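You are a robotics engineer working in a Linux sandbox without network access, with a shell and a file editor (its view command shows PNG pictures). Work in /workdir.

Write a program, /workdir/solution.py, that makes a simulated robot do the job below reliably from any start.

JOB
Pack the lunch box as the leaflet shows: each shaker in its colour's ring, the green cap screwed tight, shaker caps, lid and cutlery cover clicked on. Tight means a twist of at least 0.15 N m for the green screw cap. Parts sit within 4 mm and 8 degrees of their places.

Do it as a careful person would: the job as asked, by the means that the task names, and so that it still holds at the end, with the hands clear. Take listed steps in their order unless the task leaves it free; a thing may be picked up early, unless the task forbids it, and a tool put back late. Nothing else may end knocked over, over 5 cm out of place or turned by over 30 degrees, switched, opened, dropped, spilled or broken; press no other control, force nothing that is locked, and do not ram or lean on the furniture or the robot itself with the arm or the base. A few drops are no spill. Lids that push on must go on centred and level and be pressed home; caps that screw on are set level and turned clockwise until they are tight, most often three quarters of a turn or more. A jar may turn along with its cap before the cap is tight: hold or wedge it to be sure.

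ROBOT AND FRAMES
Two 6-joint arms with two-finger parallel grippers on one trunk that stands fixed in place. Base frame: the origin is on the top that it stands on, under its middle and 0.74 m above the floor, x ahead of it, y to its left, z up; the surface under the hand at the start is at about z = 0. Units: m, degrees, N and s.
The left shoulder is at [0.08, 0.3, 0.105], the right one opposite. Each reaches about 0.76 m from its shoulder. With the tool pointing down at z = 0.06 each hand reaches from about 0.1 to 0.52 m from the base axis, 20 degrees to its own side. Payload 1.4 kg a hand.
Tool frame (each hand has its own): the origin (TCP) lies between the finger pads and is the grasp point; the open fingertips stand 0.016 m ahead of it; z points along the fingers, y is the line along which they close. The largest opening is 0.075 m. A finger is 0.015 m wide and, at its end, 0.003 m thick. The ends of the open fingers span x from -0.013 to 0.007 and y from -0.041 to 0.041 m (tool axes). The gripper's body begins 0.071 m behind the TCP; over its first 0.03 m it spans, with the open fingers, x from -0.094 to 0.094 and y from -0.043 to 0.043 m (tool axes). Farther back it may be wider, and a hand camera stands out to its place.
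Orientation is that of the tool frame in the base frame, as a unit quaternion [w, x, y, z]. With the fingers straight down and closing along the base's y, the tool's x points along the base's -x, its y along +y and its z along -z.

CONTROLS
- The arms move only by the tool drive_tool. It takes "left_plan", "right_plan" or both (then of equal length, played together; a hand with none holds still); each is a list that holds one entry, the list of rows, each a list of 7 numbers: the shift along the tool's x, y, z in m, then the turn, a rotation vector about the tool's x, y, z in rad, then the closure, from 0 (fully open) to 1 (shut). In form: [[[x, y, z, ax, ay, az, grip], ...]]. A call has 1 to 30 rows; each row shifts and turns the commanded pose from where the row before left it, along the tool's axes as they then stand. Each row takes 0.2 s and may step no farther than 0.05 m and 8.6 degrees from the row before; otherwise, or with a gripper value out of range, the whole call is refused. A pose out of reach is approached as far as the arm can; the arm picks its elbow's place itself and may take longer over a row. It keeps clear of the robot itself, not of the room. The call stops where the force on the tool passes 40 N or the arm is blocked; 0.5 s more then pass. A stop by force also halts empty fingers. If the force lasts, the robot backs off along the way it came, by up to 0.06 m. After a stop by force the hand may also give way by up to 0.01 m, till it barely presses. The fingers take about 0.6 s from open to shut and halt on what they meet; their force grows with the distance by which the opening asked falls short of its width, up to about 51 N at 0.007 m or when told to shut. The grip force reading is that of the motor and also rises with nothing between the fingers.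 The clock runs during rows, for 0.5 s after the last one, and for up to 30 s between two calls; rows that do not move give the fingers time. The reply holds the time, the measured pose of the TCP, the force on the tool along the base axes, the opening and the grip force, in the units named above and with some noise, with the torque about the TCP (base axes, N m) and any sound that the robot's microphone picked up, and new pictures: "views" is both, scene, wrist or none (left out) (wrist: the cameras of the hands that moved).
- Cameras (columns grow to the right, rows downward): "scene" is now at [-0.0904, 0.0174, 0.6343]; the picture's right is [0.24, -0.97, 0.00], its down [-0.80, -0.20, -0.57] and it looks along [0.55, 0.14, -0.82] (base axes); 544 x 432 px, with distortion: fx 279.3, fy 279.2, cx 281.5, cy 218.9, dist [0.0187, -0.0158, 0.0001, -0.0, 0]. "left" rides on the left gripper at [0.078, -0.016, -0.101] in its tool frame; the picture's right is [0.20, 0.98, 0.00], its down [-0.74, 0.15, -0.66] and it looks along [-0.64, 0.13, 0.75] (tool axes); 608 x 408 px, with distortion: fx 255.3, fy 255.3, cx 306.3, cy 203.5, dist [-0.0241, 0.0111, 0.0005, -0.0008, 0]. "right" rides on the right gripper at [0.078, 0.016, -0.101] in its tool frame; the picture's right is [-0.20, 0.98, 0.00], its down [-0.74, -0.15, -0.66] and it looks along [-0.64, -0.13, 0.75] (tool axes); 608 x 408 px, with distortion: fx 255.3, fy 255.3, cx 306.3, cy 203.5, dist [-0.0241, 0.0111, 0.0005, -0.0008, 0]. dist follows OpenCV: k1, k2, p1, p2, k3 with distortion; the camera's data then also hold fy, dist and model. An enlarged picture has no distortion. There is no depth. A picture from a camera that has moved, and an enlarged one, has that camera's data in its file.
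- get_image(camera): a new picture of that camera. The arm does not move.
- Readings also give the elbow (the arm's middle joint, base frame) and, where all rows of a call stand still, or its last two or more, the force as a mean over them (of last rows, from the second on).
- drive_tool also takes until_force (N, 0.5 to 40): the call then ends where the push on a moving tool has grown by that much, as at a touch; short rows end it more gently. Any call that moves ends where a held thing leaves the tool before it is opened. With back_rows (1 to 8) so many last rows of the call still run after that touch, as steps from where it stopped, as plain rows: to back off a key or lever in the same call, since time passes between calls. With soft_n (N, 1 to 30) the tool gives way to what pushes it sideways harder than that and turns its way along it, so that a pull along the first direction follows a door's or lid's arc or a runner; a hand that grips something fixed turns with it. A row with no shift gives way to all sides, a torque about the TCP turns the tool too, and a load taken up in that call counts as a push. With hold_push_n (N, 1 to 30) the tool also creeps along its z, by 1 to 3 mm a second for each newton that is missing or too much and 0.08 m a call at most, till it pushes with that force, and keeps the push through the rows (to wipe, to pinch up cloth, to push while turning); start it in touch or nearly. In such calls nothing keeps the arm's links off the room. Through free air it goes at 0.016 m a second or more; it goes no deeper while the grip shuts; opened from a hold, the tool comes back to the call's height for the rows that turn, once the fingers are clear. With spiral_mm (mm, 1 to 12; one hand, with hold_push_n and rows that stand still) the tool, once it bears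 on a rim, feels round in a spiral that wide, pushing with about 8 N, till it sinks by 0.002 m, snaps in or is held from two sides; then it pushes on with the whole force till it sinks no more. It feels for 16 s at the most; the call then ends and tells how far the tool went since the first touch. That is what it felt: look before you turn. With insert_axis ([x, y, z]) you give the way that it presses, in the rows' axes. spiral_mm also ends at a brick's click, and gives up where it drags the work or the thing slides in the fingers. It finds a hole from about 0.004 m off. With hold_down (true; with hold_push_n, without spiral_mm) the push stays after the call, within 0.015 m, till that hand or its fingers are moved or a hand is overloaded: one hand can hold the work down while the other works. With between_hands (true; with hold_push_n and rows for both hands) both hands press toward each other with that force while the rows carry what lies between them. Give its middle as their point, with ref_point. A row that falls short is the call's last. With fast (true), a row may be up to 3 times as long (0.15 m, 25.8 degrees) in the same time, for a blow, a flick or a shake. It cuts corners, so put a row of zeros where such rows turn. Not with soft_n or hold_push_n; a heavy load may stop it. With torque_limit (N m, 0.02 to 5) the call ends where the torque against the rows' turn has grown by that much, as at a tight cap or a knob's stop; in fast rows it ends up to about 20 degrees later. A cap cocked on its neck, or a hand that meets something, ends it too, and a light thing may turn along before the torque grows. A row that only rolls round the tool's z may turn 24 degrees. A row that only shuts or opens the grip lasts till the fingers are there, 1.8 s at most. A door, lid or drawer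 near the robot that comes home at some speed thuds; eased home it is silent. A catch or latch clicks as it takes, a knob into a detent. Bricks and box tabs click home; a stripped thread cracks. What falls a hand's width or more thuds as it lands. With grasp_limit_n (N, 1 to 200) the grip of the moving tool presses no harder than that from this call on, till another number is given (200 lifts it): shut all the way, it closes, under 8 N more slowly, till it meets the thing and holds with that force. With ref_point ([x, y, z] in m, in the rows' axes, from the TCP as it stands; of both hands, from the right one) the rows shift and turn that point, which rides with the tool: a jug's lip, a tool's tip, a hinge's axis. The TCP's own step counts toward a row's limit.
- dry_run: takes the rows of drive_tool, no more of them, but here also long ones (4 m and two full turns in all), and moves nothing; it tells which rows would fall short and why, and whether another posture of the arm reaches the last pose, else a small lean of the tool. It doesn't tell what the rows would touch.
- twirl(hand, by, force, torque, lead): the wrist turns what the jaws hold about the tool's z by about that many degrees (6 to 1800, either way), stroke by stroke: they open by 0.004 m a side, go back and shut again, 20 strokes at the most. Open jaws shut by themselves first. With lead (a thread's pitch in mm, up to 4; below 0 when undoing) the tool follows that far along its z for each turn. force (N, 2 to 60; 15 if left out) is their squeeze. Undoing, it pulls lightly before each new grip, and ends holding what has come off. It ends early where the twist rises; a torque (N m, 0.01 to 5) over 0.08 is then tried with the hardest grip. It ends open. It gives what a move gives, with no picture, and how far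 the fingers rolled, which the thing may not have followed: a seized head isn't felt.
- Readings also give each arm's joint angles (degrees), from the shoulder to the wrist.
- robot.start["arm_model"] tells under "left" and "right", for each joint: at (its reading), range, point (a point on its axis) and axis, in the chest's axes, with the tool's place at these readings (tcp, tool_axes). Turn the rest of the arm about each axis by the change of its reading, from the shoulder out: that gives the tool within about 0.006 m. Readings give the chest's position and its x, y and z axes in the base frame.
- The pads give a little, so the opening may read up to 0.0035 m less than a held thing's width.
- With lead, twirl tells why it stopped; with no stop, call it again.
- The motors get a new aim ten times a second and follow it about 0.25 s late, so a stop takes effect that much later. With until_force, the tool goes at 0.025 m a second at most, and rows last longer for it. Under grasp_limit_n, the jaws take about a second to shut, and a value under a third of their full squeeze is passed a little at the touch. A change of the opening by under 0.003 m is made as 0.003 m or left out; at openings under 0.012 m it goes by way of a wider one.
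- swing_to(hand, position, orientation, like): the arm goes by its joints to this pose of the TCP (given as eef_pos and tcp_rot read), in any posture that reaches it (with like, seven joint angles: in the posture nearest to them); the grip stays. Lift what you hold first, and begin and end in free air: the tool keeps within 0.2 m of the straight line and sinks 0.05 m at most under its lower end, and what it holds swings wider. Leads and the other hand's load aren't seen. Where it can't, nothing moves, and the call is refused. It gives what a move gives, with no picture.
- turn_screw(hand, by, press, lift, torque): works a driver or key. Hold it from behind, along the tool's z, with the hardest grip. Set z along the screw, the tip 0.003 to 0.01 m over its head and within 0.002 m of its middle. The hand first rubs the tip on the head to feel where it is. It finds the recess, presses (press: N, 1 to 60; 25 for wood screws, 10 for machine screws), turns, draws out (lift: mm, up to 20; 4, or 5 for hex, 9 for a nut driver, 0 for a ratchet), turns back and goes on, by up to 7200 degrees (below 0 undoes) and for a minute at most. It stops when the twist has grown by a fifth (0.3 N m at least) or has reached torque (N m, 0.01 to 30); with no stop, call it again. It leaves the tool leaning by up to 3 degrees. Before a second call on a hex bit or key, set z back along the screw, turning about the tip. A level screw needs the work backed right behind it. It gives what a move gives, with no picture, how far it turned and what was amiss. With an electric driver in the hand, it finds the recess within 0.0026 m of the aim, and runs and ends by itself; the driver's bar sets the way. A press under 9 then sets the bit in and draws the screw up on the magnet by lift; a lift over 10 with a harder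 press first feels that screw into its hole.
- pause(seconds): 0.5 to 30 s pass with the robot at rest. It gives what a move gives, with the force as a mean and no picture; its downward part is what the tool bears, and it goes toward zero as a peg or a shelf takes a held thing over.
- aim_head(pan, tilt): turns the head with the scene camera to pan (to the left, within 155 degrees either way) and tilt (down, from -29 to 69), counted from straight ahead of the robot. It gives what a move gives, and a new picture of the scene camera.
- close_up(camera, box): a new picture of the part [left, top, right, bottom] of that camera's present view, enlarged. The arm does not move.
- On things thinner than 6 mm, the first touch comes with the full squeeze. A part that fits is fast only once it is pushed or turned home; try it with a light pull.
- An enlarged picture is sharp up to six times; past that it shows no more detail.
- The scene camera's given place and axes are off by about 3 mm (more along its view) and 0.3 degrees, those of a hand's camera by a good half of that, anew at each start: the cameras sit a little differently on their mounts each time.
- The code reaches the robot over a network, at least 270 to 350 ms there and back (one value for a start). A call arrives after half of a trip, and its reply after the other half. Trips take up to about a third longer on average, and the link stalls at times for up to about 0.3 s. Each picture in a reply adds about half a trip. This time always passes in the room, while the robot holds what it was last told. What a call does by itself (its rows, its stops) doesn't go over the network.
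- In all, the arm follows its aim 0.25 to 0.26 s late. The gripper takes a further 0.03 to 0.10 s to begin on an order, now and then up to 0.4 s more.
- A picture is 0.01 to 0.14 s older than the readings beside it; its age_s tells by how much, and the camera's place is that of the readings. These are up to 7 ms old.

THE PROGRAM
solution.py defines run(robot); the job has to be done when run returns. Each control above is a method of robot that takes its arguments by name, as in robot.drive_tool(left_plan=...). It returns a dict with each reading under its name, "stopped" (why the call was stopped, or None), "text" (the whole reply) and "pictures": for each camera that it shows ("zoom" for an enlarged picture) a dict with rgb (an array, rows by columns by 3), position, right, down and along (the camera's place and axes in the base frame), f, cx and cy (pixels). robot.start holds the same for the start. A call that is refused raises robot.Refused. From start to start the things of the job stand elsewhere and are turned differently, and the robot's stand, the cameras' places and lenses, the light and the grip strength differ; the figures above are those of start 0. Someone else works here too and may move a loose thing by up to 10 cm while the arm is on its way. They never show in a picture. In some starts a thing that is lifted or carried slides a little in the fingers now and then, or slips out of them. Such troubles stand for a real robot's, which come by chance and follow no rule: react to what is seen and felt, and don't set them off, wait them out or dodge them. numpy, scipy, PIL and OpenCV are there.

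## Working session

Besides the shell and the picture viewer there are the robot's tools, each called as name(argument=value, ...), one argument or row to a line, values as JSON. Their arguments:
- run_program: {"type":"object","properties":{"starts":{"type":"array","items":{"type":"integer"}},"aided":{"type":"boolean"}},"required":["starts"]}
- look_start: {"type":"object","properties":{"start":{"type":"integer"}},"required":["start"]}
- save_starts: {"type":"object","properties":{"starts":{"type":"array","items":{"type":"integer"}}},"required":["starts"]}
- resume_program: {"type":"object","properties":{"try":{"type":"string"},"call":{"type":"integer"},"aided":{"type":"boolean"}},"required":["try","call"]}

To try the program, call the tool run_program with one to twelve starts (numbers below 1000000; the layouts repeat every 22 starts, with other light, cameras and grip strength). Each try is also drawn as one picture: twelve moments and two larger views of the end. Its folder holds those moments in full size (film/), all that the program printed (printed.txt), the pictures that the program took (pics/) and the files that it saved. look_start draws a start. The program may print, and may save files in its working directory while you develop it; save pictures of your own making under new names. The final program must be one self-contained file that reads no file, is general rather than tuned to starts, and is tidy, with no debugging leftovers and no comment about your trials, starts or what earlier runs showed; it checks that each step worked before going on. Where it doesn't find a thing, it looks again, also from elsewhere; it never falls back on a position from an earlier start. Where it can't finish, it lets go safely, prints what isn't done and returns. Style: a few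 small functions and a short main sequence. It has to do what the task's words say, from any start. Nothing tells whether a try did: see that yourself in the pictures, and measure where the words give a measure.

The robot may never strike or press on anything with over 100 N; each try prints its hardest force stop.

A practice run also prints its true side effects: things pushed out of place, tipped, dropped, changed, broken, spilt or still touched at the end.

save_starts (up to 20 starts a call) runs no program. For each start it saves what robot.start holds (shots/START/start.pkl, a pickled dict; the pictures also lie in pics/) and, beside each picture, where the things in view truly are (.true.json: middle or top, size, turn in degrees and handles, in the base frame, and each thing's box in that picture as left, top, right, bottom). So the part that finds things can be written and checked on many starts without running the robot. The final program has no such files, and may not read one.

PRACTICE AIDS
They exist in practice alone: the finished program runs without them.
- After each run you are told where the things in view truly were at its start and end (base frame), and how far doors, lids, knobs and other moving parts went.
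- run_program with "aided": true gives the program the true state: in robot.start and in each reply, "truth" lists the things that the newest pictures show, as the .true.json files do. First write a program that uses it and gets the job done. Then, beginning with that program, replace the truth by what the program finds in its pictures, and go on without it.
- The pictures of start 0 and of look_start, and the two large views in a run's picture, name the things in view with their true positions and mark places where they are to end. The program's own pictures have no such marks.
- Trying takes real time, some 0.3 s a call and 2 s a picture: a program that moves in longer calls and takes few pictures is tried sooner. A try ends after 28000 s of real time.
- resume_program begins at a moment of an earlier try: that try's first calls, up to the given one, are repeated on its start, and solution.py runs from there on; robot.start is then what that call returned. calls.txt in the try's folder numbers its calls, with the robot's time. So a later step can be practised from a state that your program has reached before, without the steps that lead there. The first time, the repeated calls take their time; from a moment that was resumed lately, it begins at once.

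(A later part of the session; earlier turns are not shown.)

```bash
cd /workdir; cat src/l_moves.py
```

```text
# ---------------------------------------------------------------- keeping track of things

def refit(scene, part, view, loose, span, pivot=None):
    """Fits a part to a picture; the box together with its dividers."""
    riders = [other for other in scene.parts.values() if other.carrier is part and other.kind.thin]
    solids = part.kind.solids + [Solid('white', carried(rider.offset, rider.kind.solids[0].points)) for rider in riders]
    return Fit([view], solids, part.pose, loose, span, scene.bodies(part, *riders), pivot, 1500 if part.kind.radius > 70 else 500)


def freedom(part, sideways):
    """How far a part that lies by itself may be from where it is thought to be."""
    height = 10 if part.adrift else 2.5 if part.kind.soft else 1.2
    tilt = 0 if part.kind is TOMATO else 4 if part.adrift or part.kind is FRITTATA else 0.3 if part.kind.period else 0
    return sideways, sideways, height, tilt, tilt, 3 if part.kind.period else 0


def locate(scene, part, view):
    """Finds a part in a picture, where it was or else round about, and first what it rides on. Gives how far it was off."""
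    expected, root, last = part.pose, part.root, part.root.pose
    fit = refit(scene, root, view, freedom(root, 2 * root.doubt), max(2 + 2 * root.doubt, 10 if root.kind in (BOX, LID) else 6))
    if fit.score < 0.7:  # In an unusual posture the arm misjudges its height.
        wide = refit(scene, root, view, np.maximum(freedom(root, 7), (0, 0, 6, 0, 0, 0)), 12)
        note('  wide', root.name, round(fit.score, 2), round(wide.score, 2), twist(inv(root.pose) @ wide.pose).round(1))
        fit = wide if wide.score > fit.score + 0.12 else fit
    if fit.score < 0.65 and (at := pick_out(scene, root, [view], root.pose[:2, 3], 140)) is not None:
        note('  search', root.name, round(fit.score, 2), fit.count, twist(inv(root.pose) @ at).round(1))
        root.put(at)
        fit = max(fit, refit(scene, root, view, freedom(root, 3), 4), key=lambda each: each.score)
    if fit.score < (0.48 if apart(fit.pose, last) < 8 else 0.62):
        note('  lost', root.name, round(fit.score, 2), fit.count)
        root.put(last)
        root.ghosts.append(last)
        root.lose()
        raise Trouble(f'the {root.name} is not where it was')
    root.put(fit.pose)
    root.doubt = 1.5
    note('  locate', root.name, round(fit.score, 2), fit.count, twist(inv(expected) @ part.pose).round(1))
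    if part is not root:
        part.put(refit(scene, part, view, (0.5, 0.5, 0.3, 0, 0, 0), 2).pose, part.carrier)
    return norm((part.pose - expected)[:3, 3])


def keep_up(scene, view):
    """Follows the loose things in a picture that someone has moved."""
    for part in scene.loose():
        if part.known and not part.kind.thin and in_sight(view, part, 300):
            fit = refit(scene, part, view, freedom(part, 2 * part.doubt), 2 + 2 * part.doubt)
            if fit.score < 0.35 and fit.count > 25 and (at := pick_out(scene, part, [view], part.pose[:2, 3], 120)) is not None:
                note('  moved', part.name, round(fit.score, 2), twist(inv(part.pose) @ at).round(1))
                part.put(at)
                part.doubt = 3


def check_hold(scene, part):
    """Finds how a part lies in the fingers. Gives whether the picture bears that out."""
    arm, kind = part.carrier, part.kind
    view = arm.look(part.hem if kind.radius < 70 else None)
    tilts = (1, 2, 1) if kind.height > 20 or kind.period else (0, 0, 0)
    loose = (2.5, 0.8, 0, 0, 0, 0) if kind is TOMATO else (2.5, 0.8, 2.5, *tilts)
    fit = refit(scene, part, view, loose, 5, arm.pose)
    if fit.score < 0.7:
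        wide = refit(scene, part, view, np.multiply(loose, (3, 1, 3, 1, 4, 1)), 12, arm.pose)
        fit = wide if wide.score > max(fit.score + 0.2, 0.65) else fit
    if not kind.period and not kind.soft and norm(fit.pose[:3, 3] - view.eye) < norm(part.pose[:3, 3] - view.eye) - 1:
        fit = refit(scene, part, view, (2.5, 0.8, 0.3, *tilts), 5, arm.pose @ turn(y=-38))  # Nothing slides toward the camera.
    scene.robot.keep(view, part, fit)
    note('  in hand', part.name, round(fit.score, 2), fit.count, twist(inv(arm.pose) @ fit.pose @ inv(part.offset)).round(1))
    if fit.score > 0.45:
        part.put(fit.pose, arm)
    return fit.score > 0.45 or kind is TOMATO


def sight_along(scene, part):
    """Finds a held divider by its top edge and near end. Gives whether its line is as it was, as it isn't after a slide."""
    arm, before = part.carrier, part.pose
    corner = np.array([part.kind.points[:, 0].min(), 0, part.kind.height])
    view = arm.look(carried(before, corner + [(x, 0, z) for x in (-12, 45) for z in (0, -36)]))
    for loose, span in (((0, 1, 0, 0.3, 0, 0.5), 4), ((6, 0, 0, 0, 0, 0), 12), ((1, 0.5, 0, 0.3, 0, 0.5), 3)):
        fit = refit(scene, part, view, loose, span, before @ shift(*part.hold.grasp[:3, 3]))
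        part.put(fit.pose, arm)
    along, aside, _ = carried(inv(before) @ fit.pose, corner) - corner
    scene.robot.keep(view, part, fit, before)
    note('  along', part.name, round(fit.score, 2), fit.count, round(along, 2), round(aside, 2), twist(inv(before) @ fit.pose).round(1))
    return fit.score > 0.6 and abs(aside) < 0.5


def blur(scene, arm, part, tool):
    """How loosely a picture taken with the tool at this pose would pin a part down."""
    view, held = copy(arm.frame), held_by(scene, arm)
    view.pose = tool @ arm.mount
    view.screens = hand_bodies(tool, arm.opening) + ([(held.kind.solids, tool @ held.offset)] if held else [])
    outline = Outline(view, part.kind.solids[:1], part.pose, most=150)
    if outline.coloured.sum() < 15:
        return np.inf
    slope = outline.misses(part.pose)[1][outline.coloured]
    doubt = np.diag(inv(slope.T @ slope * min(20 / len(slope), 0.5) + np.diag([0.1, 0.1, 1, 5, 5, 1])))
    return np.sqrt(doubt[0] + doubt[1] + doubt[5] * np.radians(part.kind.radius) ** 2 * bool(part.kind.period))


def look_at(scene, arm, part, above, onward=SINK):
    """A picture of a part from a pose over it, or from the best pose near by if that one shows it badly."""
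    best, middle = (blur(scene, arm, part, above) if ease(arm, above, arm.gape) > 0 else np.inf, above), level(above)
    note('  blur', part.name, round(best[0], 2))
    if best[0] > (1 if part.kind.thin else 1.7):
        attitudes = [inv(middle) @ above] + [turn(x=180)] * (not held_by(scene, arm))
        tools = [middle @ turn(z=spin) @ shift(*aside) @ attitude for attitude in attitudes for spin in (0, 40, -40, 80, -80)
                 for aside in product((0, -50, 60, 150), (0, 70, -70, 150, -150), (15, 70))]
        gaps = room(scene, tools, *outfit(scene, arm), held_by(scene, arm))
        options = [(blur(scene, arm, part, tool) + norm(twist(inv(above) @ tool)) / 500, tool)
                   for tool, gap in zip(tools, gaps) if gap > 10 and ease(arm, tool, arm.gape) > 3]
        best = min([best, *options], key=lambda option: option[0])
        note('  side view', round(best[0], 2), twist(inv(middle) @ best[1] @ inv(above) @ middle).round())
    travel(scene, arm, best[1], onward=onward)
    view = arm.look()
    keep_up(scene, view)
    return view


def seek(scene, parts):
    """Finds those of some parts that are missing: from the head, with the arms in two postures, then from the hands."""
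    def missing():
        return [part for part in parts if not part.known]

    if missing():
        survey(scene, missing(), [PARKED, TUCKED])
    for arm in scene.arms:
        for tool in viewpoints(scene, arm, [part for part in scene.parts.values() if part.known], 10) if missing() else ():
            if missing():
                travel(scene, arm, tool)
                view = arm.look()
                for part in missing():
                    if (at := pick_out(scene, part, [view], view.eye[:2], 400)) is not None:
                        part.put(at)
    if missing():
        raise Trouble('not found: ' + ', '.join(part.name for part in missing()))


# ---------------------------------------------------------------- picking up and putting down

def poise(scene, part, at, hold):
    """The tool's pose for a hold on a part at a pose, and the pose clear above that."""
    cost, tool = stance(scene, part, at, hold)
    if cost > 130:
        raise Trouble(f'the {hold.arm.hand} hand cannot get there with the {part.name}')
    return tool, shift(z=headroom(scene, part, at)) @ tool


def widest(scene, part, hold, tool):
    """The opening that leaves the fingers most play between a part and what is round it."""
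    def play(opening):
        gap = room(scene, [tool, shift(z=12) @ tool], *hand_points(hold.arm.hand, opening), part).min()
        return min(gap + 2.5, (opening - hold.width) / 2) + 0.03 * opening

    return max(np.minimum(hold.gape + np.arange(0, 13, 2), WIDEST), key=play)


def approach(scene, part, hold):
    """Brings the open hand over a part, following it if it has been moved. Gives the tool's pose for the grip."""
    arm, off = hold.arm, np.inf
    for _ in range(6):
        tool, above = poise(scene, part, part.upright, hold)
        if off > 15:
            arm.closure = 1 - min(hold.gape + 25, WIDEST) / WIDEST
            off = locate(scene, part, look_at(scene, arm, part, above))
            continue
        arm.closure = 1 - widest(scene, part, hold, tool) / WIDEST
        travel(scene, arm, above, 1.5)
        if part.kind.thin or blur(scene, arm, part, arm.pose) > 3:
            return tool
        before = part.upright
        off = locate(scene, part, arm.look(part.hem if part.kind.radius < 70 else None))
        if off < 3:
            return part.upright @ inv(before) @ tool
    raise Trouble(f'the {part.name} does not keep its place')


def has(hold):
    """Whether the fingers feel something that fits a hold."""
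    return hold.arm.clench > 0.7 and hold.arm.opening > max(hold.width - 4.5, 1.2)


def attach(scene, part, hold, tool):
    """Counts a part as held, by fingers that were to close at the pose `tool`."""
    miss = inv(hold.arm.pose) @ tool
    part.carrier, part.offset, part.hold, part.adrift = hold.arm, shift(miss[0, 3], 0, miss[2, 3]) @ inv(hold.grasp), hold, False
    if part.kind.thin:
        sight_along(scene, part)


def clasp(part, hold):
    """Shuts the fingers on a part. On a soft one they go only just past its width, and farther if they feel too little."""
    if not part.kind.soft:
        return hold.arm.grip(0, part.kind.force)
    for depth in (0.7, 1.0, 1.3, 1.6):
        hold.arm.grip(hold.width - depth, part.kind.force)
        note('  clasp', depth, round(hold.arm.opening, 1), hold.arm.clench)
        if hold.arm.clench > 1.7:
            return
        hold.arm.grip(hold.gape, part.kind.force)


def take(scene, part, hold):
    """Takes hold of a part where it lies."""
    arm = hold.arm
    part.failures.append((arm.hand, hold.tilt))
    tool = approach(scene, part, hold)
    down = arm.settle(tool) < 4.5
    if down:
        clasp(part, hold)
    note('  grasp', part.name, twist(inv(tool) @ arm.pose).round(1), 'opening', round(arm.opening, 1), hold.width, arm.clench)
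    if not down or not has(hold) or arm.opening > hold.width + (4 if part.kind is FRITTATA else 2.5) + abs(hold.sway) / 2:
        arm.relax()
        arm.grip(max(hold.gape + 4, arm.opening))
        arm.slide(shift(z=headroom(scene, part, part.pose)) @ tool)
        raise Trouble(f'the fingers missed the {part.name}')
    part.failures.pop()
    part.origin = level(part.pose)
    attach(scene, part, hold, tool)


def fetch(scene, part, hold):
    """Picks a part up and lifts it clear."""
    take(scene, part, hold)
    hold.arm.slide(shift(z=headroom(scene, part, part.pose)) @ hold.arm.tool(hold.arm.goal))
    if not has(hold):
        raise Trouble(f'the {part.name} has slipped out')


def let_go(scene, part, carrier=None):
    """Opens the fingers a little and draws them up."""
    arm = part.carrier
    arm.relax()
    part.put(part.pose, carrier)
    arm.grip(part.hold.gape, part.kind.force)
    arm.slide(shift(z=headroom(scene, part, part.pose)) @ arm.tool(arm.goal))


def set_down(scene, part, spot):
    """Puts a held part down."""
    arm = part.carrier
    tool, above = poise(scene, part, spot, part.hold)
    travel(scene, arm, above, 0.8 if part.kind.thin else np.inf)
    if not part.hold.sway and not part.kind.thin:
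        check_hold(scene, part)
    tool = tool @ inv(part.hold.grasp) @ inv(part.offset)
    arm.settle(tool)
    let_go(scene, part)
    part.put(level(part.pose, spot[2, 3]))
    part.doubt = 3


def regrip(scene, part):
    """Stands a divider that has slid in the fingers on the table, which sets it level, and takes it anew."""
    arm, hold = part.carrier, part.hold
    spots = sorted(free_spots(scene, part), key=lambda spot: stretch(arm, spot[:3, 3], 250, 370) + 0.1 * apart(spot, part.pose))
    if not spots:
        raise Trouble(f'there is no room to take the {part.name} anew')
    tool, above = poise(scene, part, min(spots[:40], key=lambda spot: stance(scene, part, spot, hold)[0]), hold)
    note('  regrip', twist(tool @ inv(hold.grasp)).round())
    arm.slide(shift(z=35) @ arm.tool(arm.goal))
    travel(scene, arm, shift(z=85) @ tool)
    arm.slide(shift(z=-3) @ tool, 4)
    arm.relax()
    arm.grip(13)
    arm.settle(tool)
    arm.grip(0, part.kind.force)
    if not has(hold):
        raise Trouble(f'the {part.name} has fallen over')
    attach(scene, part, hold, tool)
    arm.slide(above)


def free_hands(scene, but=None):
    """After trouble: puts back what a hand still holds, and gives up as lost what it doesn't hold any more."""
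    for arm in scene.arms:
        if part := held_by(scene, arm):
            arm.relax()
            if not has(part.hold):
                part.lose(0)
                arm.grip(WIDEST)
            elif part is not but:
                set_down(scene, part, part.origin)


def draw_near(scene, part):
    """Draws a part that no hand can take toward the nearer arm, with the shut fingertips pressing on a corner of its top."""
    arm = min(scene.arms, key=lambda each: norm(part.pose[:3, 3] - foot(each.hand)))
    top, options = part.kind.solids[0].points.max(0), []
    for corner in carried(part.pose, [np.maximum(top - (14, 12, 0), 0) * (i, j, 1) for i in (-1, 1) for j in (-1, 1)]):
        outward = heading(corner - foot(arm.hand))
        for tilt, roll, veer in product((25, 35, 45, 52, 58), (0, 90, -90), (0, 25, -25)):
            tool = pose(corner, (0, 0, outward)) @ turn(y=-tilt) @ DOWN @ pose((0, 0, -16), (0, 0, roll))
            pull = turn(z=outward + veer) @ shift(x=-110) @ turn(z=-outward - veer)
            tools = [shift(z=35) @ tool, shift(z=-4) @ tool, pull @ tool]
            if min(ease(arm, each, 0) for each in tools) > 2:
                gap = min(room(scene, tools, *hand_points(arm.hand, 0), part).min(),
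                          room(scene, [pull @ part.pose @ shift(z=12)], part.kind.hem * (1, 1, 0), np.full(len(part.kind.hem), 8), part)[0])
                options.append((tilt / 10 + abs(veer) / 20 + max(8 - gap, 0), tools[0], pull))
    if not options or part.kind.thin:
        raise Trouble(f'no hand can get at the {part.name}')
    _, above, pull = min(options, key=lambda option: option[0])
    before = level(part.pose)
    note('draw', _, arm.solve(above).round(), above[:3, 3].round(), pull[:2, 3].round())
    if locate(scene, part, look_at(scene, arm, part, above)) < 15:
        above = level(part.pose) @ inv(before) @ above
        arm.grip(0, 50)
        travel(scene, arm, above, 3)
        arm.slide(shift(z=-35) @ above, 4)
        arm.press(6)
        arm.slide(pull @ arm.tool(arm.goal), 6)
        arm.relax()
        arm.slide(shift(z=40) @ arm.tool(arm.goal))
        part.put(pull @ part.pose)
        part.failures.clear()
        locate(scene, part, look_at(scene, arm, part, arm.tool(arm.goal)))


def shove_plan(scene, cost):
    """A hold on the box and a pose to slide it to by that hold, where it costs clearly less than now; or None."""
    box = scene['box']
    inside = [part for part in scene.parts.values() if part.root is box]
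    start, takes = level(box.pose, 0), rated(scene, box, level(box.pose, 0), holds(scene, box))
    moves = np.array(list(product(range(-108, 109, 12), range(-108, 109, 12), range(-100, 101, 10))))
    moves = moves[norm(moves[:, :2], axis=1) < 115]
    costs = cost(np.array([start @ pose((x, y, 0), (0, 0, angle)) for x, y, angle in moves])) + 0.1 * norm(moves, axis=1)
    rim = np.concatenate([np.c_[BOX.solids[0].rim(80)[0], np.full(80, z)] for z in (5, 16)])
    least = min(room(scene, [start], rim, np.zeros(len(rim)), *inside)[0], 8) - 1
    for x, y, angle in moves[np.argsort(costs)[:(costs < 0.7 * cost(start[None])[0]).sum()]]:
        way = np.array([start @ pose((share * x, share * y, 0), (0, 0, share * angle)) for share in np.linspace(1, 0, 9)])
        if all(room(scene, part, rim, np.zeros(len(rim)), *inside).min() > gap for part, gap in ((way[:1], 12), (way, least))):
            for _, hold in takes[:8]:
                tools = way @ hold.grasp
                if min(ease(hold.arm, tool, hold.gape) for tool in [shift(z=35) @ tools[0], *tools]) > 2 and \
                        room(scene, tools, *hand_points(hold.arm.hand, hold.gape), *inside).min() > 5:
                    return hold, way[0]


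def make_room(scene, places):
    """Slides the box by its wall, if places in it lie too near an arm's foot or too far from both."""
    box = scene['box']

    def awkward(poses):
        points = places @ poses[:, :3, :3].transpose(0, 2, 1) + poses[:, None, :3, 3]
        return np.min([stretch(arm, points, 190, 400) for arm in scene.arms], 0).max(1)

    if awkward(box.pose[None])[0] > 28 and (found := shove_plan(scene, awkward)):
        (hold, end), start = found, box.pose
        note('room', twist(inv(start) @ end).round(), awkward(np.array([start, end])).round(), hold.arm.hand, hold.tilt)
        take(scene, box, hold)
        try:
            if apart(box.pose, start) < 10:
                way = twist(inv(level(box.pose)) @ level(end, box.pose[2, 3] + 0.5))
                hold.arm.follow([hold.arm.solve(level(box.pose) @ pose(share * way[:3], share * way[3:]) @ inv(box.offset))
                                 for share in np.linspace(0, 1, 40)[1:]])
        finally:
            let_go(scene, box)
        box.put(level(box.pose, 0))
        box.doubt = 3


# ---------------------------------------------------------------- fitting parts

def slant(part, target):
    """The direction in which a part goes in at first."""
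    return target[:3, :3] @ (-6.6 * part.kind.thin, 0, -10)


def aim_at(scene, part, step):
    """Carries a part over its place and measures both. Gives the part's target, turned as suits the hand."""
    arm, base = part.carrier, scene[step.base]
    for _ in range(4):
        tool, above = poise(scene, part, base.pose @ step.offset, part.hold)
        offset = inv(base.pose) @ tool @ inv(part.hold.grasp)
        view = look_at(scene, arm, base.root, above, slant(part, base.pose @ offset))
        if not has(part.hold) or not part.kind.thin and not check_hold(scene, part):
            raise Trouble(f'the {part.name} has slipped in the fingers')
        before = base.pose
        off = locate(scene, base, view)
        if part.kind in (LID, COVER) and off < 5:
            base.put(before)
        if off < 15:
            if not part.kind.thin or sight_along(scene, part):
                return base.pose @ offset
            regrip(scene, part)
    raise Trouble(f'the {part.name} cannot be lined up with the {base.name}')


def proud(part, target):
    """How high a held part stands above its target."""
    return part.pose[2, 3] - target[2, 3]


def rest(scene, part, target):
    return proud(part, target) < 4.5


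def seat(scene, part, target):
    """Presses a part into its slots or its ring. On the ring's rim it feels for the way in."""
    arm = part.carrier
    if proud(part, target) > 4 and not part.kind.thin:
        arm.feel()
        note('  felt', twist(inv(target) @ part.pose).round(1))
        check_hold(scene, part)
    for force in (6, 12):
        if proud(part, target) > 1:
            arm.press(force)
    return proud(part, target) < 4 and lean(part.pose) < 8


def click(scene, part, target):
    """Presses a part home, harder and harder, till it snaps. On a rim it feels for the way in."""
    arm = part.carrier
    for force in (8, 14, 20, 26, 31, 36, 42):
        if force == 14 and not arm.snapped and proud(part, target) > 2:
            arm.feel()
            note('  felt', twist(inv(target) @ part.pose).round(1))
        if arm.snapped or not -12 < proud(part, target) < (12 if force == 8 else 3.5):
            break
        try:
            arm.press(force)
        except Trouble:
            break
        note('  press', force, twist(inv(target) @ part.pose).round(1), arm.load)
    return arm.snapped


def stroke(part, target, grasp, force):
    """Turns a held cap once under a push, and takes a new grip for the next turn. Gives the torque that it took."""
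    arm, torque = part.carrier, 0
    with suppress(Trouble):
        arm.press(force)
        arm.slide(target @ turn(z=-STROKE) @ grasp, 4)
        torque = arm.torque
        note('  turn', force, arm.torque, round(twist(arm.pose @ inv(arm.tool(arm.goal)))[5], 2), twist(inv(target) @ part.pose).round(1), arm.robot.last[arm.hand + '_contact_force'])
    return torque


def screw(scene, part, target):
    """Screws a cap on in short strokes, pressing so that its pot stays put, till the wrist feels that it is tight."""
    arm, torques = part.carrier, [0, 0]
    arm.press(5)
    if proud(part, target) > 8:
        return False
    grasp = shift(z=1.5) @ inv(level(part.pose)) @ arm.pose
    for count in range(18):
        torques.append(stroke(part, target, grasp, 26 if torques[-1] > 0.12 or count > 11 else 14))
        if min(torques[-2:]) > 0.13 and torques[-1] > 0.28 or min(torques[-4:]) > 0.16:
            return True
        arm.relax()
        arm.grip(part.hold.width + 7)
        arm.slide(target @ turn(z=STROKE) @ grasp, 8)
        arm.grip(0, part.kind.force)
    return False


def lower(arm, tools):
    """Takes the tool through some poses and toward the last. Gives whether it wasn't held up on the way."""
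    for tool in tools[:-1]:
        arm.slide(tool, 3)
        note('    at', twist(inv(tool) @ arm.pose).round(1))
        if arm.pose[2, 3] > tool[2, 3] + 9:
            return False
    arm.settle(tools[-1])
    return True


def astray(scene, step):
    """How far a picture shows a part that is down but still held to lie beside its place, if nothing guides it there."""
    part, base = scene[step.part], scene[step.base]
    if part.kind in (FRITTATA, ICE_PACK):
        view = part.carrier.look()
        box = refit(scene, base, view, freedom(base, 2), 9)
        place = box.pose @ step.offset
        fit = Fit([view], part.kind.solids, shift(z=0.3 - proud(part, place)) @ part.pose, (2, 2, 0.6, 1.5, 1.5, 2), 6, scene.bodies(part))
        note('  astray', round(box.score, 2), round(fit.score, 2), twist(inv(place) @ fit.pose)[:3].round(1), twist(inv(base.pose) @ box.pose).round(1))
        if min(box.score, fit.score) > 0.6:
            return (fit.pose - place)[:2, 3]
    return np.zeros(2)


def insert(scene, part, step):
    """Lowers a held part into its place and makes it fast. Tries again where it catches on a rim or lands beside it."""
    arm, trim = part.carrier, np.zeros(2)
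    for attempt, nudge in enumerate((0, 0, 1.4, -1.4)):
        target = shift(*trim) @ aim_at(scene, part, step) @ shift(y=nudge * part.kind.thin)
        tools = [target @ offset @ inv(part.offset) for offset in (*way_in(part.kind), shift())]
        above = shift(z=max(target[2, 3] + headroom(scene, part, target) - (tools[0] @ part.offset)[2, 3], 0)) @ tools[0]
        travel(scene, arm, above, 0.8, slant(part, target))
        arm.snapped = False
        if lower(arm, tools) and step.finish(scene, part, target):
            note('  down', twist(inv(target) @ part.pose).round(1), twist(inv(scene[step.base].pose @ step.offset) @ part.pose)[:3].round(1))
            off = astray(scene, step)
            if norm(off) < (2.1, 2.6, np.inf, np.inf)[attempt]:
                return
            trim = 0.8 * (trim + (part.pose - target)[:2, 3] - off)
        note('  caught', twist(inv(target) @ part.pose).round(1))
        arm.relax()
        arm.slide(above)
        scene[step.base].root.doubt = 4
        if part.kind.thin:
            regrip(scene, part)
    part.failures.append((arm.hand, part.hold.tilt))
    raise Trouble(f'the {part.name} does not go into its place')


def measure(scene, step, views):
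    """Where the clearest of some pictures shows a part that has been put in, and whether that is off its place."""
    part, base = scene[step.part], scene[step.base]
    tilt = 0 if part.kind is TOMATO else 2
    at, score = part.pose, None
    for view in views:
        guess = at if score and score > 0.6 else part.pose
        fit = Fit([view], part.kind.solids, guess, (2.5, 2.5, 1, tilt, tilt, 4 if part.kind.period else 0), 8, scene.bodies(part))
        if fit.count >= 25 and (score is None or fit.score > score - 0.05):
            at, score = fit.pose, fit.score
    off = twist(inv(part.like(base.pose @ step.offset)) @ at)
    note('  verify', part.name, score and round(score, 2), fit.count, off.round(1), twist(inv(base.pose @ step.offset) @ at)[:2].round(1))
    return at, score is not None and (score < 0.35 or norm(off[:3]) > 3.3 or norm(off[3:]) > 6.5)


def verify(scene, step):
    """Looks at a part with the hand that put it in, and counts it as loose again if it isn't in its place."""
    part, base = scene[step.part], scene[step.base]
    view = look_at(scene, part.hold.arm, part, base.pose @ part.lookout)
    locate(scene, base, view)
    at, amiss = measure(scene, step, [view])
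    if amiss:
        at, amiss = measure(scene, step, [view, part.hold.arm.look(part.hem)])
    if amiss:
        scene.done.discard(part.name)
        part.put(at)
        part.adrift, part.doubt = abs(proud(part, base.pose @ step.offset)) > 2.5 or lean(at) > 3, 4
        raise Trouble(f'the {part.name} does not sit right')
    if step.finish is rest:
        part.put(level(at), base)
```

```bash
cd /workdir; cat src/m_job.py src/k_plan.py
```

```text
# ---------------------------------------------------------------- the job

# What goes where, in the leaflet's order: the part, its base, its pose on the base, and how it is made fast.
Step = namedtuple('Step', 'part base offset finish')
STEPS = [
    Step('long divider', 'box', shift(z=FLOOR), seat),
    Step('short divider', 'box', pose((0, 0, FLOOR), (0, 0, 90)), seat),
    Step('frittata 1', 'box', shift(-81.5, -ROW, FLOOR), rest),
    Step('frittata 2', 'box', shift(-30.5, -ROW, FLOOR), rest),
    Step('ice pack', 'box', shift(-55.75, ROW, FLOOR), rest),
    *(Step(f'tomato {k + 1}', 'box', shift(x, -ROW, FLOOR), rest) for k, x in enumerate(SEATS_X)),
    Step('pepper shaker', 'box', shift(PEPPER_X, ROW, FLOOR), seat),
    Step('salt shaker', 'box', shift(SALT_X, ROW, FLOOR), seat),
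    Step('pot', 'box', shift(POT_X, ROW, FLOOR), seat),
    Step('black cap', 'pepper shaker', shift(z=36), click),
    Step('white cap', 'salt shaker', shift(z=36), click),
    Step('green cap', 'pot', shift(z=34), screw),
    Step('lid', 'box', shift(z=34), click),
    Step('spoon', 'lid', shift(0, 13.3, 25), rest),
    Step('fork', 'lid', shift(0, -13.3, 25), rest),
    Step('cover', 'lid', shift(z=32.5), click),
]


def get_ready(scene):
    """Finds the things, and measures the arms' errors on them."""
    survey(scene, scene.parts.values(), [PARKED])
    scene.stake_out()
    scene['box'].period = 180
    for arm in scene.arms:
        calibrate(scene, arm)
    with suppress(Trouble):
        seek(scene, scene.loose())


def inspect(scene, base):
    """Looks from the head whether what lies loose in a base is still in its place, and closer where it seems not to be."""
    for arm in scene.arms:
        stow(scene, arm, PARKED)
    view, = head_view(scene, heading(base.pose[:, 3] - HEAD), lambda whole: [whole.crop(base.hem)])
    before, base.doubt = base.pose, 5
    moved = locate(scene, base, view) > 15
    doubtful = [step for step in STEPS if step.base == base.name and step.finish is rest and measure(scene, step, [view])[1]]
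    base.put(base.pose if moved else before)
    base.doubt = 7 if moved else 2
    for step in doubtful:
        verify(scene, step)


def bring(scene, step):
    """Gets a part into a hand that can take it to its place, by way of the table if it needs another hold."""
    part, base = scene[step.part], scene[step.base]
    for _ in range(5):
        hold, spot = plan(scene, part, base.pose @ step.offset)
        if hold is None or part.kind is COVER and hold.tilt > 40 and part.failures:
            draw_near(scene, part)
            continue
        if part.kind in (LID, COVER) and spot is None:  # In the hand it will hide most of its base.
            locate(scene, base, look_at(scene, hold.arm, base, poise(scene, part, base.pose @ step.offset, hold)[1]))
        fetch(scene, part, hold)
        if spot is None:
            return
        set_down(scene, part, spot)
    raise Trouble(f'the {part.name} needs too many holds')


def pack(scene, step):
    """Takes one part to its place."""
    part, base = scene[step.part], scene[step.base]
    if part.carrier not in scene.arms:
        if part.kind in (LID, COVER):
            inspect(scene, base)
        elif base.kind is BOX:
            make_room(scene, np.array([each.offset[:3, 3] for each in STEPS if each.base == 'box' and each.part not in scene.done]))
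        bring(scene, step)
    insert(scene, part, step)
    let_go(scene, part, base)
    part.put(part.like(base.pose @ step.offset), base)
    scene.done.add(part.name)
    if part.kind is LID:
        part.put(base.pose @ step.offset)
        base.put(base.pose, part)
    elif step.finish in (rest, seat):
        part.lookout = inv(base.pose) @ part.hold.arm.tool(part.hold.arm.goal)
        verify(scene, step)


def work(scene):
    """Does the steps in their order, each again after trouble, till all are done or one has failed too often."""
    troubles = []
    while (step := next((step for step in STEPS if step.part not in scene.done), None)) and troubles.count(step.part) < 7:
        note('---', step.part, '#', scene.robot.n)
        for arm in scene.arms:
            arm.aim = None
        try:
            free_hands(scene, scene[step.part].kind.thin and scene[step.part])
            seek(scene, [scene[step.base].root, scene[step.part]])
            pack(scene, step)
            scene.robot.mark(scene, step)
        except (Trouble, ValueError, scene.robot.Refused) as trouble:
            note(*[] if isinstance(trouble, Trouble) else [__import__('traceback').format_exc()])
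            print('Trouble:', trouble)
            troubles.append(step.part)


def finish(scene):
    """Empties the hands, takes them clear, and tells what is left."""
    for _ in range(3):
        try:
            free_hands(scene)
            for arm in scene.arms:
                stow(scene, arm)
            break
        except (Trouble, ValueError, scene.robot.Refused) as trouble:
            print('Trouble:', trouble)
    left = [step.part for step in STEPS if step.part not in scene.done]
    print('Not done: ' + ', '.join(left) if left else 'The lunch box is packed.')


def run(robot):
    scene = Scene(robot)
    try:
        get_ready(scene)
        work(scene)
    except Exception as trouble:
        print('Trouble:', trouble)
    finish(scene)
# ---------------------------------------------------------------- choosing how to hold things

# `grasp` is the tool's pose in the thing's frame. It leans by `tilt` along the jaws and by `sway` across them.
Hold = namedtuple('Hold', 'arm grasp width gape tilt sway')
STROKE = 30


def holds(scene, part, sways=None):
    """The ways to hold a part, each with its cost. A ball takes any lean, anything else is set askew by a sway."""
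    (low, high), ball = part.kind.pads, part.kind is TOMATO
    for tilt, sway in product((0, 12, -12, 24, -24, 35, -35, 45, -45, -55), sways or ((0, 13, -13) if ball else (0,))):
        axes = turn(y=-tilt) @ DOWN
        x, _, z = carried(axes, PAD).T
        pad = pose((0, 0, (low + high) / 2), (sway, 0, 0)) @ shift(-x[z - z.min() < high - low].mean(), 0, (low - high) / 2 - z.min())
        for (angle, along, across, width), arm in product(part.kind.holds, scene.arms):
            cost = (tilt / 15) ** 2 + (sway / (15 if ball else 7)) ** 2 + 5 * part.failures.count((arm.hand, tilt))
            gape = width + 5 + (0 if ball else abs(sway) / 2)
            yield cost, Hold(arm, turn(z=angle) @ shift(along, across) @ pad @ axes, width, gape, tilt, sway)


def headroom(scene, part, at):
    """How far a part has to rise from a pose to be clear over all that is near."""
    near = [other for other in scene.parts.values() if other is not part and other.known and other.kind is not LEAFLET
            and apart(other.pose, at) < other.kind.radius + part.kind.radius + 20]
    return max([other.pose[2, 3] + other.kind.height + 10 - at[2, 3] for other in near] + [part.kind.height - part.kind.pads[0] + 18, 30])


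def way_in(kind):
    """The poses, from its target, that a part goes through. A divider dips its near end in and pushes the box along by
    it, which leaves room for the far end."""
    half = kind.points[:, 0].max()
    return [shift(-half - out, 0, up) @ turn(y=-np.degrees(dip / half)) @ shift(half)
            for out, up, dip in ((-6, 43.4, 12), (3.5, 29, 12), (8, 28, 1), (3, 6, 0)) if kind.thin]


def stance(scene, part, at, hold):
    """Of the tool poses for a hold on a part at a pose, the best: its cost and the pose."""
    rise = headroom(scene, part, at)
    pressed = part.kind in (BLACK_CAP, WHITE_CAP, GREEN_CAP, LID, COVER) and at[2, 3] > 25
    extras = [turn(z=-STROKE), turn(z=STROKE)] if part.kind is GREEN_CAP and pressed else way_in(part.kind)[:2]
    options = []
    for spin in np.arange(0, 360, part.kind.period or 15):
        tool = at @ turn(z=spin) @ hold.grasp
        if ease(hold.arm, tool, hold.gape) > 1:
            tools = [shift(z=up) @ tool for up in (0, 8, 20, rise)] + [at @ turn(z=spin) @ extra @ hold.grasp for extra in extras]
            spare = min(ease(hold.arm, each, hold.gape) for each in (tool, *tools[3:]))
            if spare > 1:
                joints = hold.arm.solve(tool)
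                soft = pressed and np.clip(hold.arm.give(joints, 30) - 100, 0, 50) ** 2 / 60 + (not part.kind.period) * (hold.tilt / 11) ** 2
                options.append((max(2 - spare / 5, 0) ** 2 + (joints[5] / 150) ** 2 + soft, tools))
    if not options:
        return np.inf, None
    costs, tools = (np.array(column) for column in zip(*options))
    gaps = room(scene, np.concatenate(tools), *hand_points(hold.arm.hand, hold.gape), part).reshape(len(tools), -1).min(1)
    costs += np.maximum(8 - gaps, 0) ** 2 / 6 + np.maximum(1.5 - gaps, 0) ** 2 * 5
    return costs.min(), tools[costs.argmin(), 0]


def rated(scene, part, at, options):
    """Pairs of cost and hold, with the cost of a stance at a pose added; the best first."""
    options = [(cost + stance(scene, part, at, hold)[0], hold) for cost, hold in options]
    return sorted((option for option in options if option[0] < 100), key=lambda option: option[0])


def free_spots(scene, part):
    """The poses on the table where a part would lie well clear of all others."""
    spots = np.array([pose((x, y, 0), (0, 0, angle)) for x in range(100, 520, 20) for y in range(-460, 720, 20)
                      for angle in np.arange(0, part.kind.period or 1, 30)])
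    outline = part.kind.hem[:len(part.kind.hem) // 2]
    spots = spots[[scene.beyond(carried(spot, outline)).max() < 20 for spot in spots]]
    points = np.concatenate([outline * (share, share, 0) + (0, 0, 13) for share in (1, 0.65, 0.25)])
    gaps = [room(scene, batch, points, np.full(len(points), 16), part) for batch in np.array_split(spots, len(spots) // 100)]
    return spots[np.concatenate(gaps) > 0]


def stretch(arm, points, least, most):
    """How far some points lie nearer to an arm or farther from it than is handy."""
    distance = norm(points[..., :2] - foot(arm.hand)[:2], axis=-1)
    return np.maximum(least - distance, 0) + np.maximum(distance - most, 0)


def plan(scene, part, target):
    """How to take a part to a target: the hold, and the spot where it first has to be put down for another, if any."""
    takes, gives = (rated(scene, part, at, holds(scene, part)) for at in (part.upright, target))
    if not gives:
        raise Trouble(f'no hand can get at the place of the {part.name}')
    best = [(cost, hold, None) for cost, hold in rated(scene, part, target, takes)[:1]] or [(np.inf, None, None)]
    if not takes and not part.kind.thin and part.kind is not COVER:
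        takes = rated(scene, part, part.upright, holds(scene, part, (14, -14, 26, -26)))
    if not takes:
        return None, None
    if best[0][0] > takes[0][0] + gives[0][0] + 8 and not part.kind.thin:
        spots = free_spots(scene, part)
        awkward = sum(stretch(each[0][1].arm, spots[:, :3, 3], 250, 370) for each in (takes, gives))
        for spot in spots[np.argsort(awkward + 0.05 * norm(spots[:, :2, 3] - target[:2, 3], axis=1))[:60:4]]:
            first, second = (rated(scene, part, spot, each[:4]) for each in (takes, gives))
            if first and second:
                best.append((first[0][0] + second[0][0] + 8, first[0][1], spot))
    cost, hold, spot = min(best, key=lambda option: option[0])
    note('plan', part.name, round(cost, 1), hold and (hold.arm.hand, hold.tilt + hold.sway / 100), None if spot is None else twist(spot)[[0, 1, 5]].round(), round(takes[0][0], 1), round(gives[0][0], 1))
    if hold is None:
        raise Trouble(f'there is no way to bring the {part.name} to its place')
    return hold, spot
```

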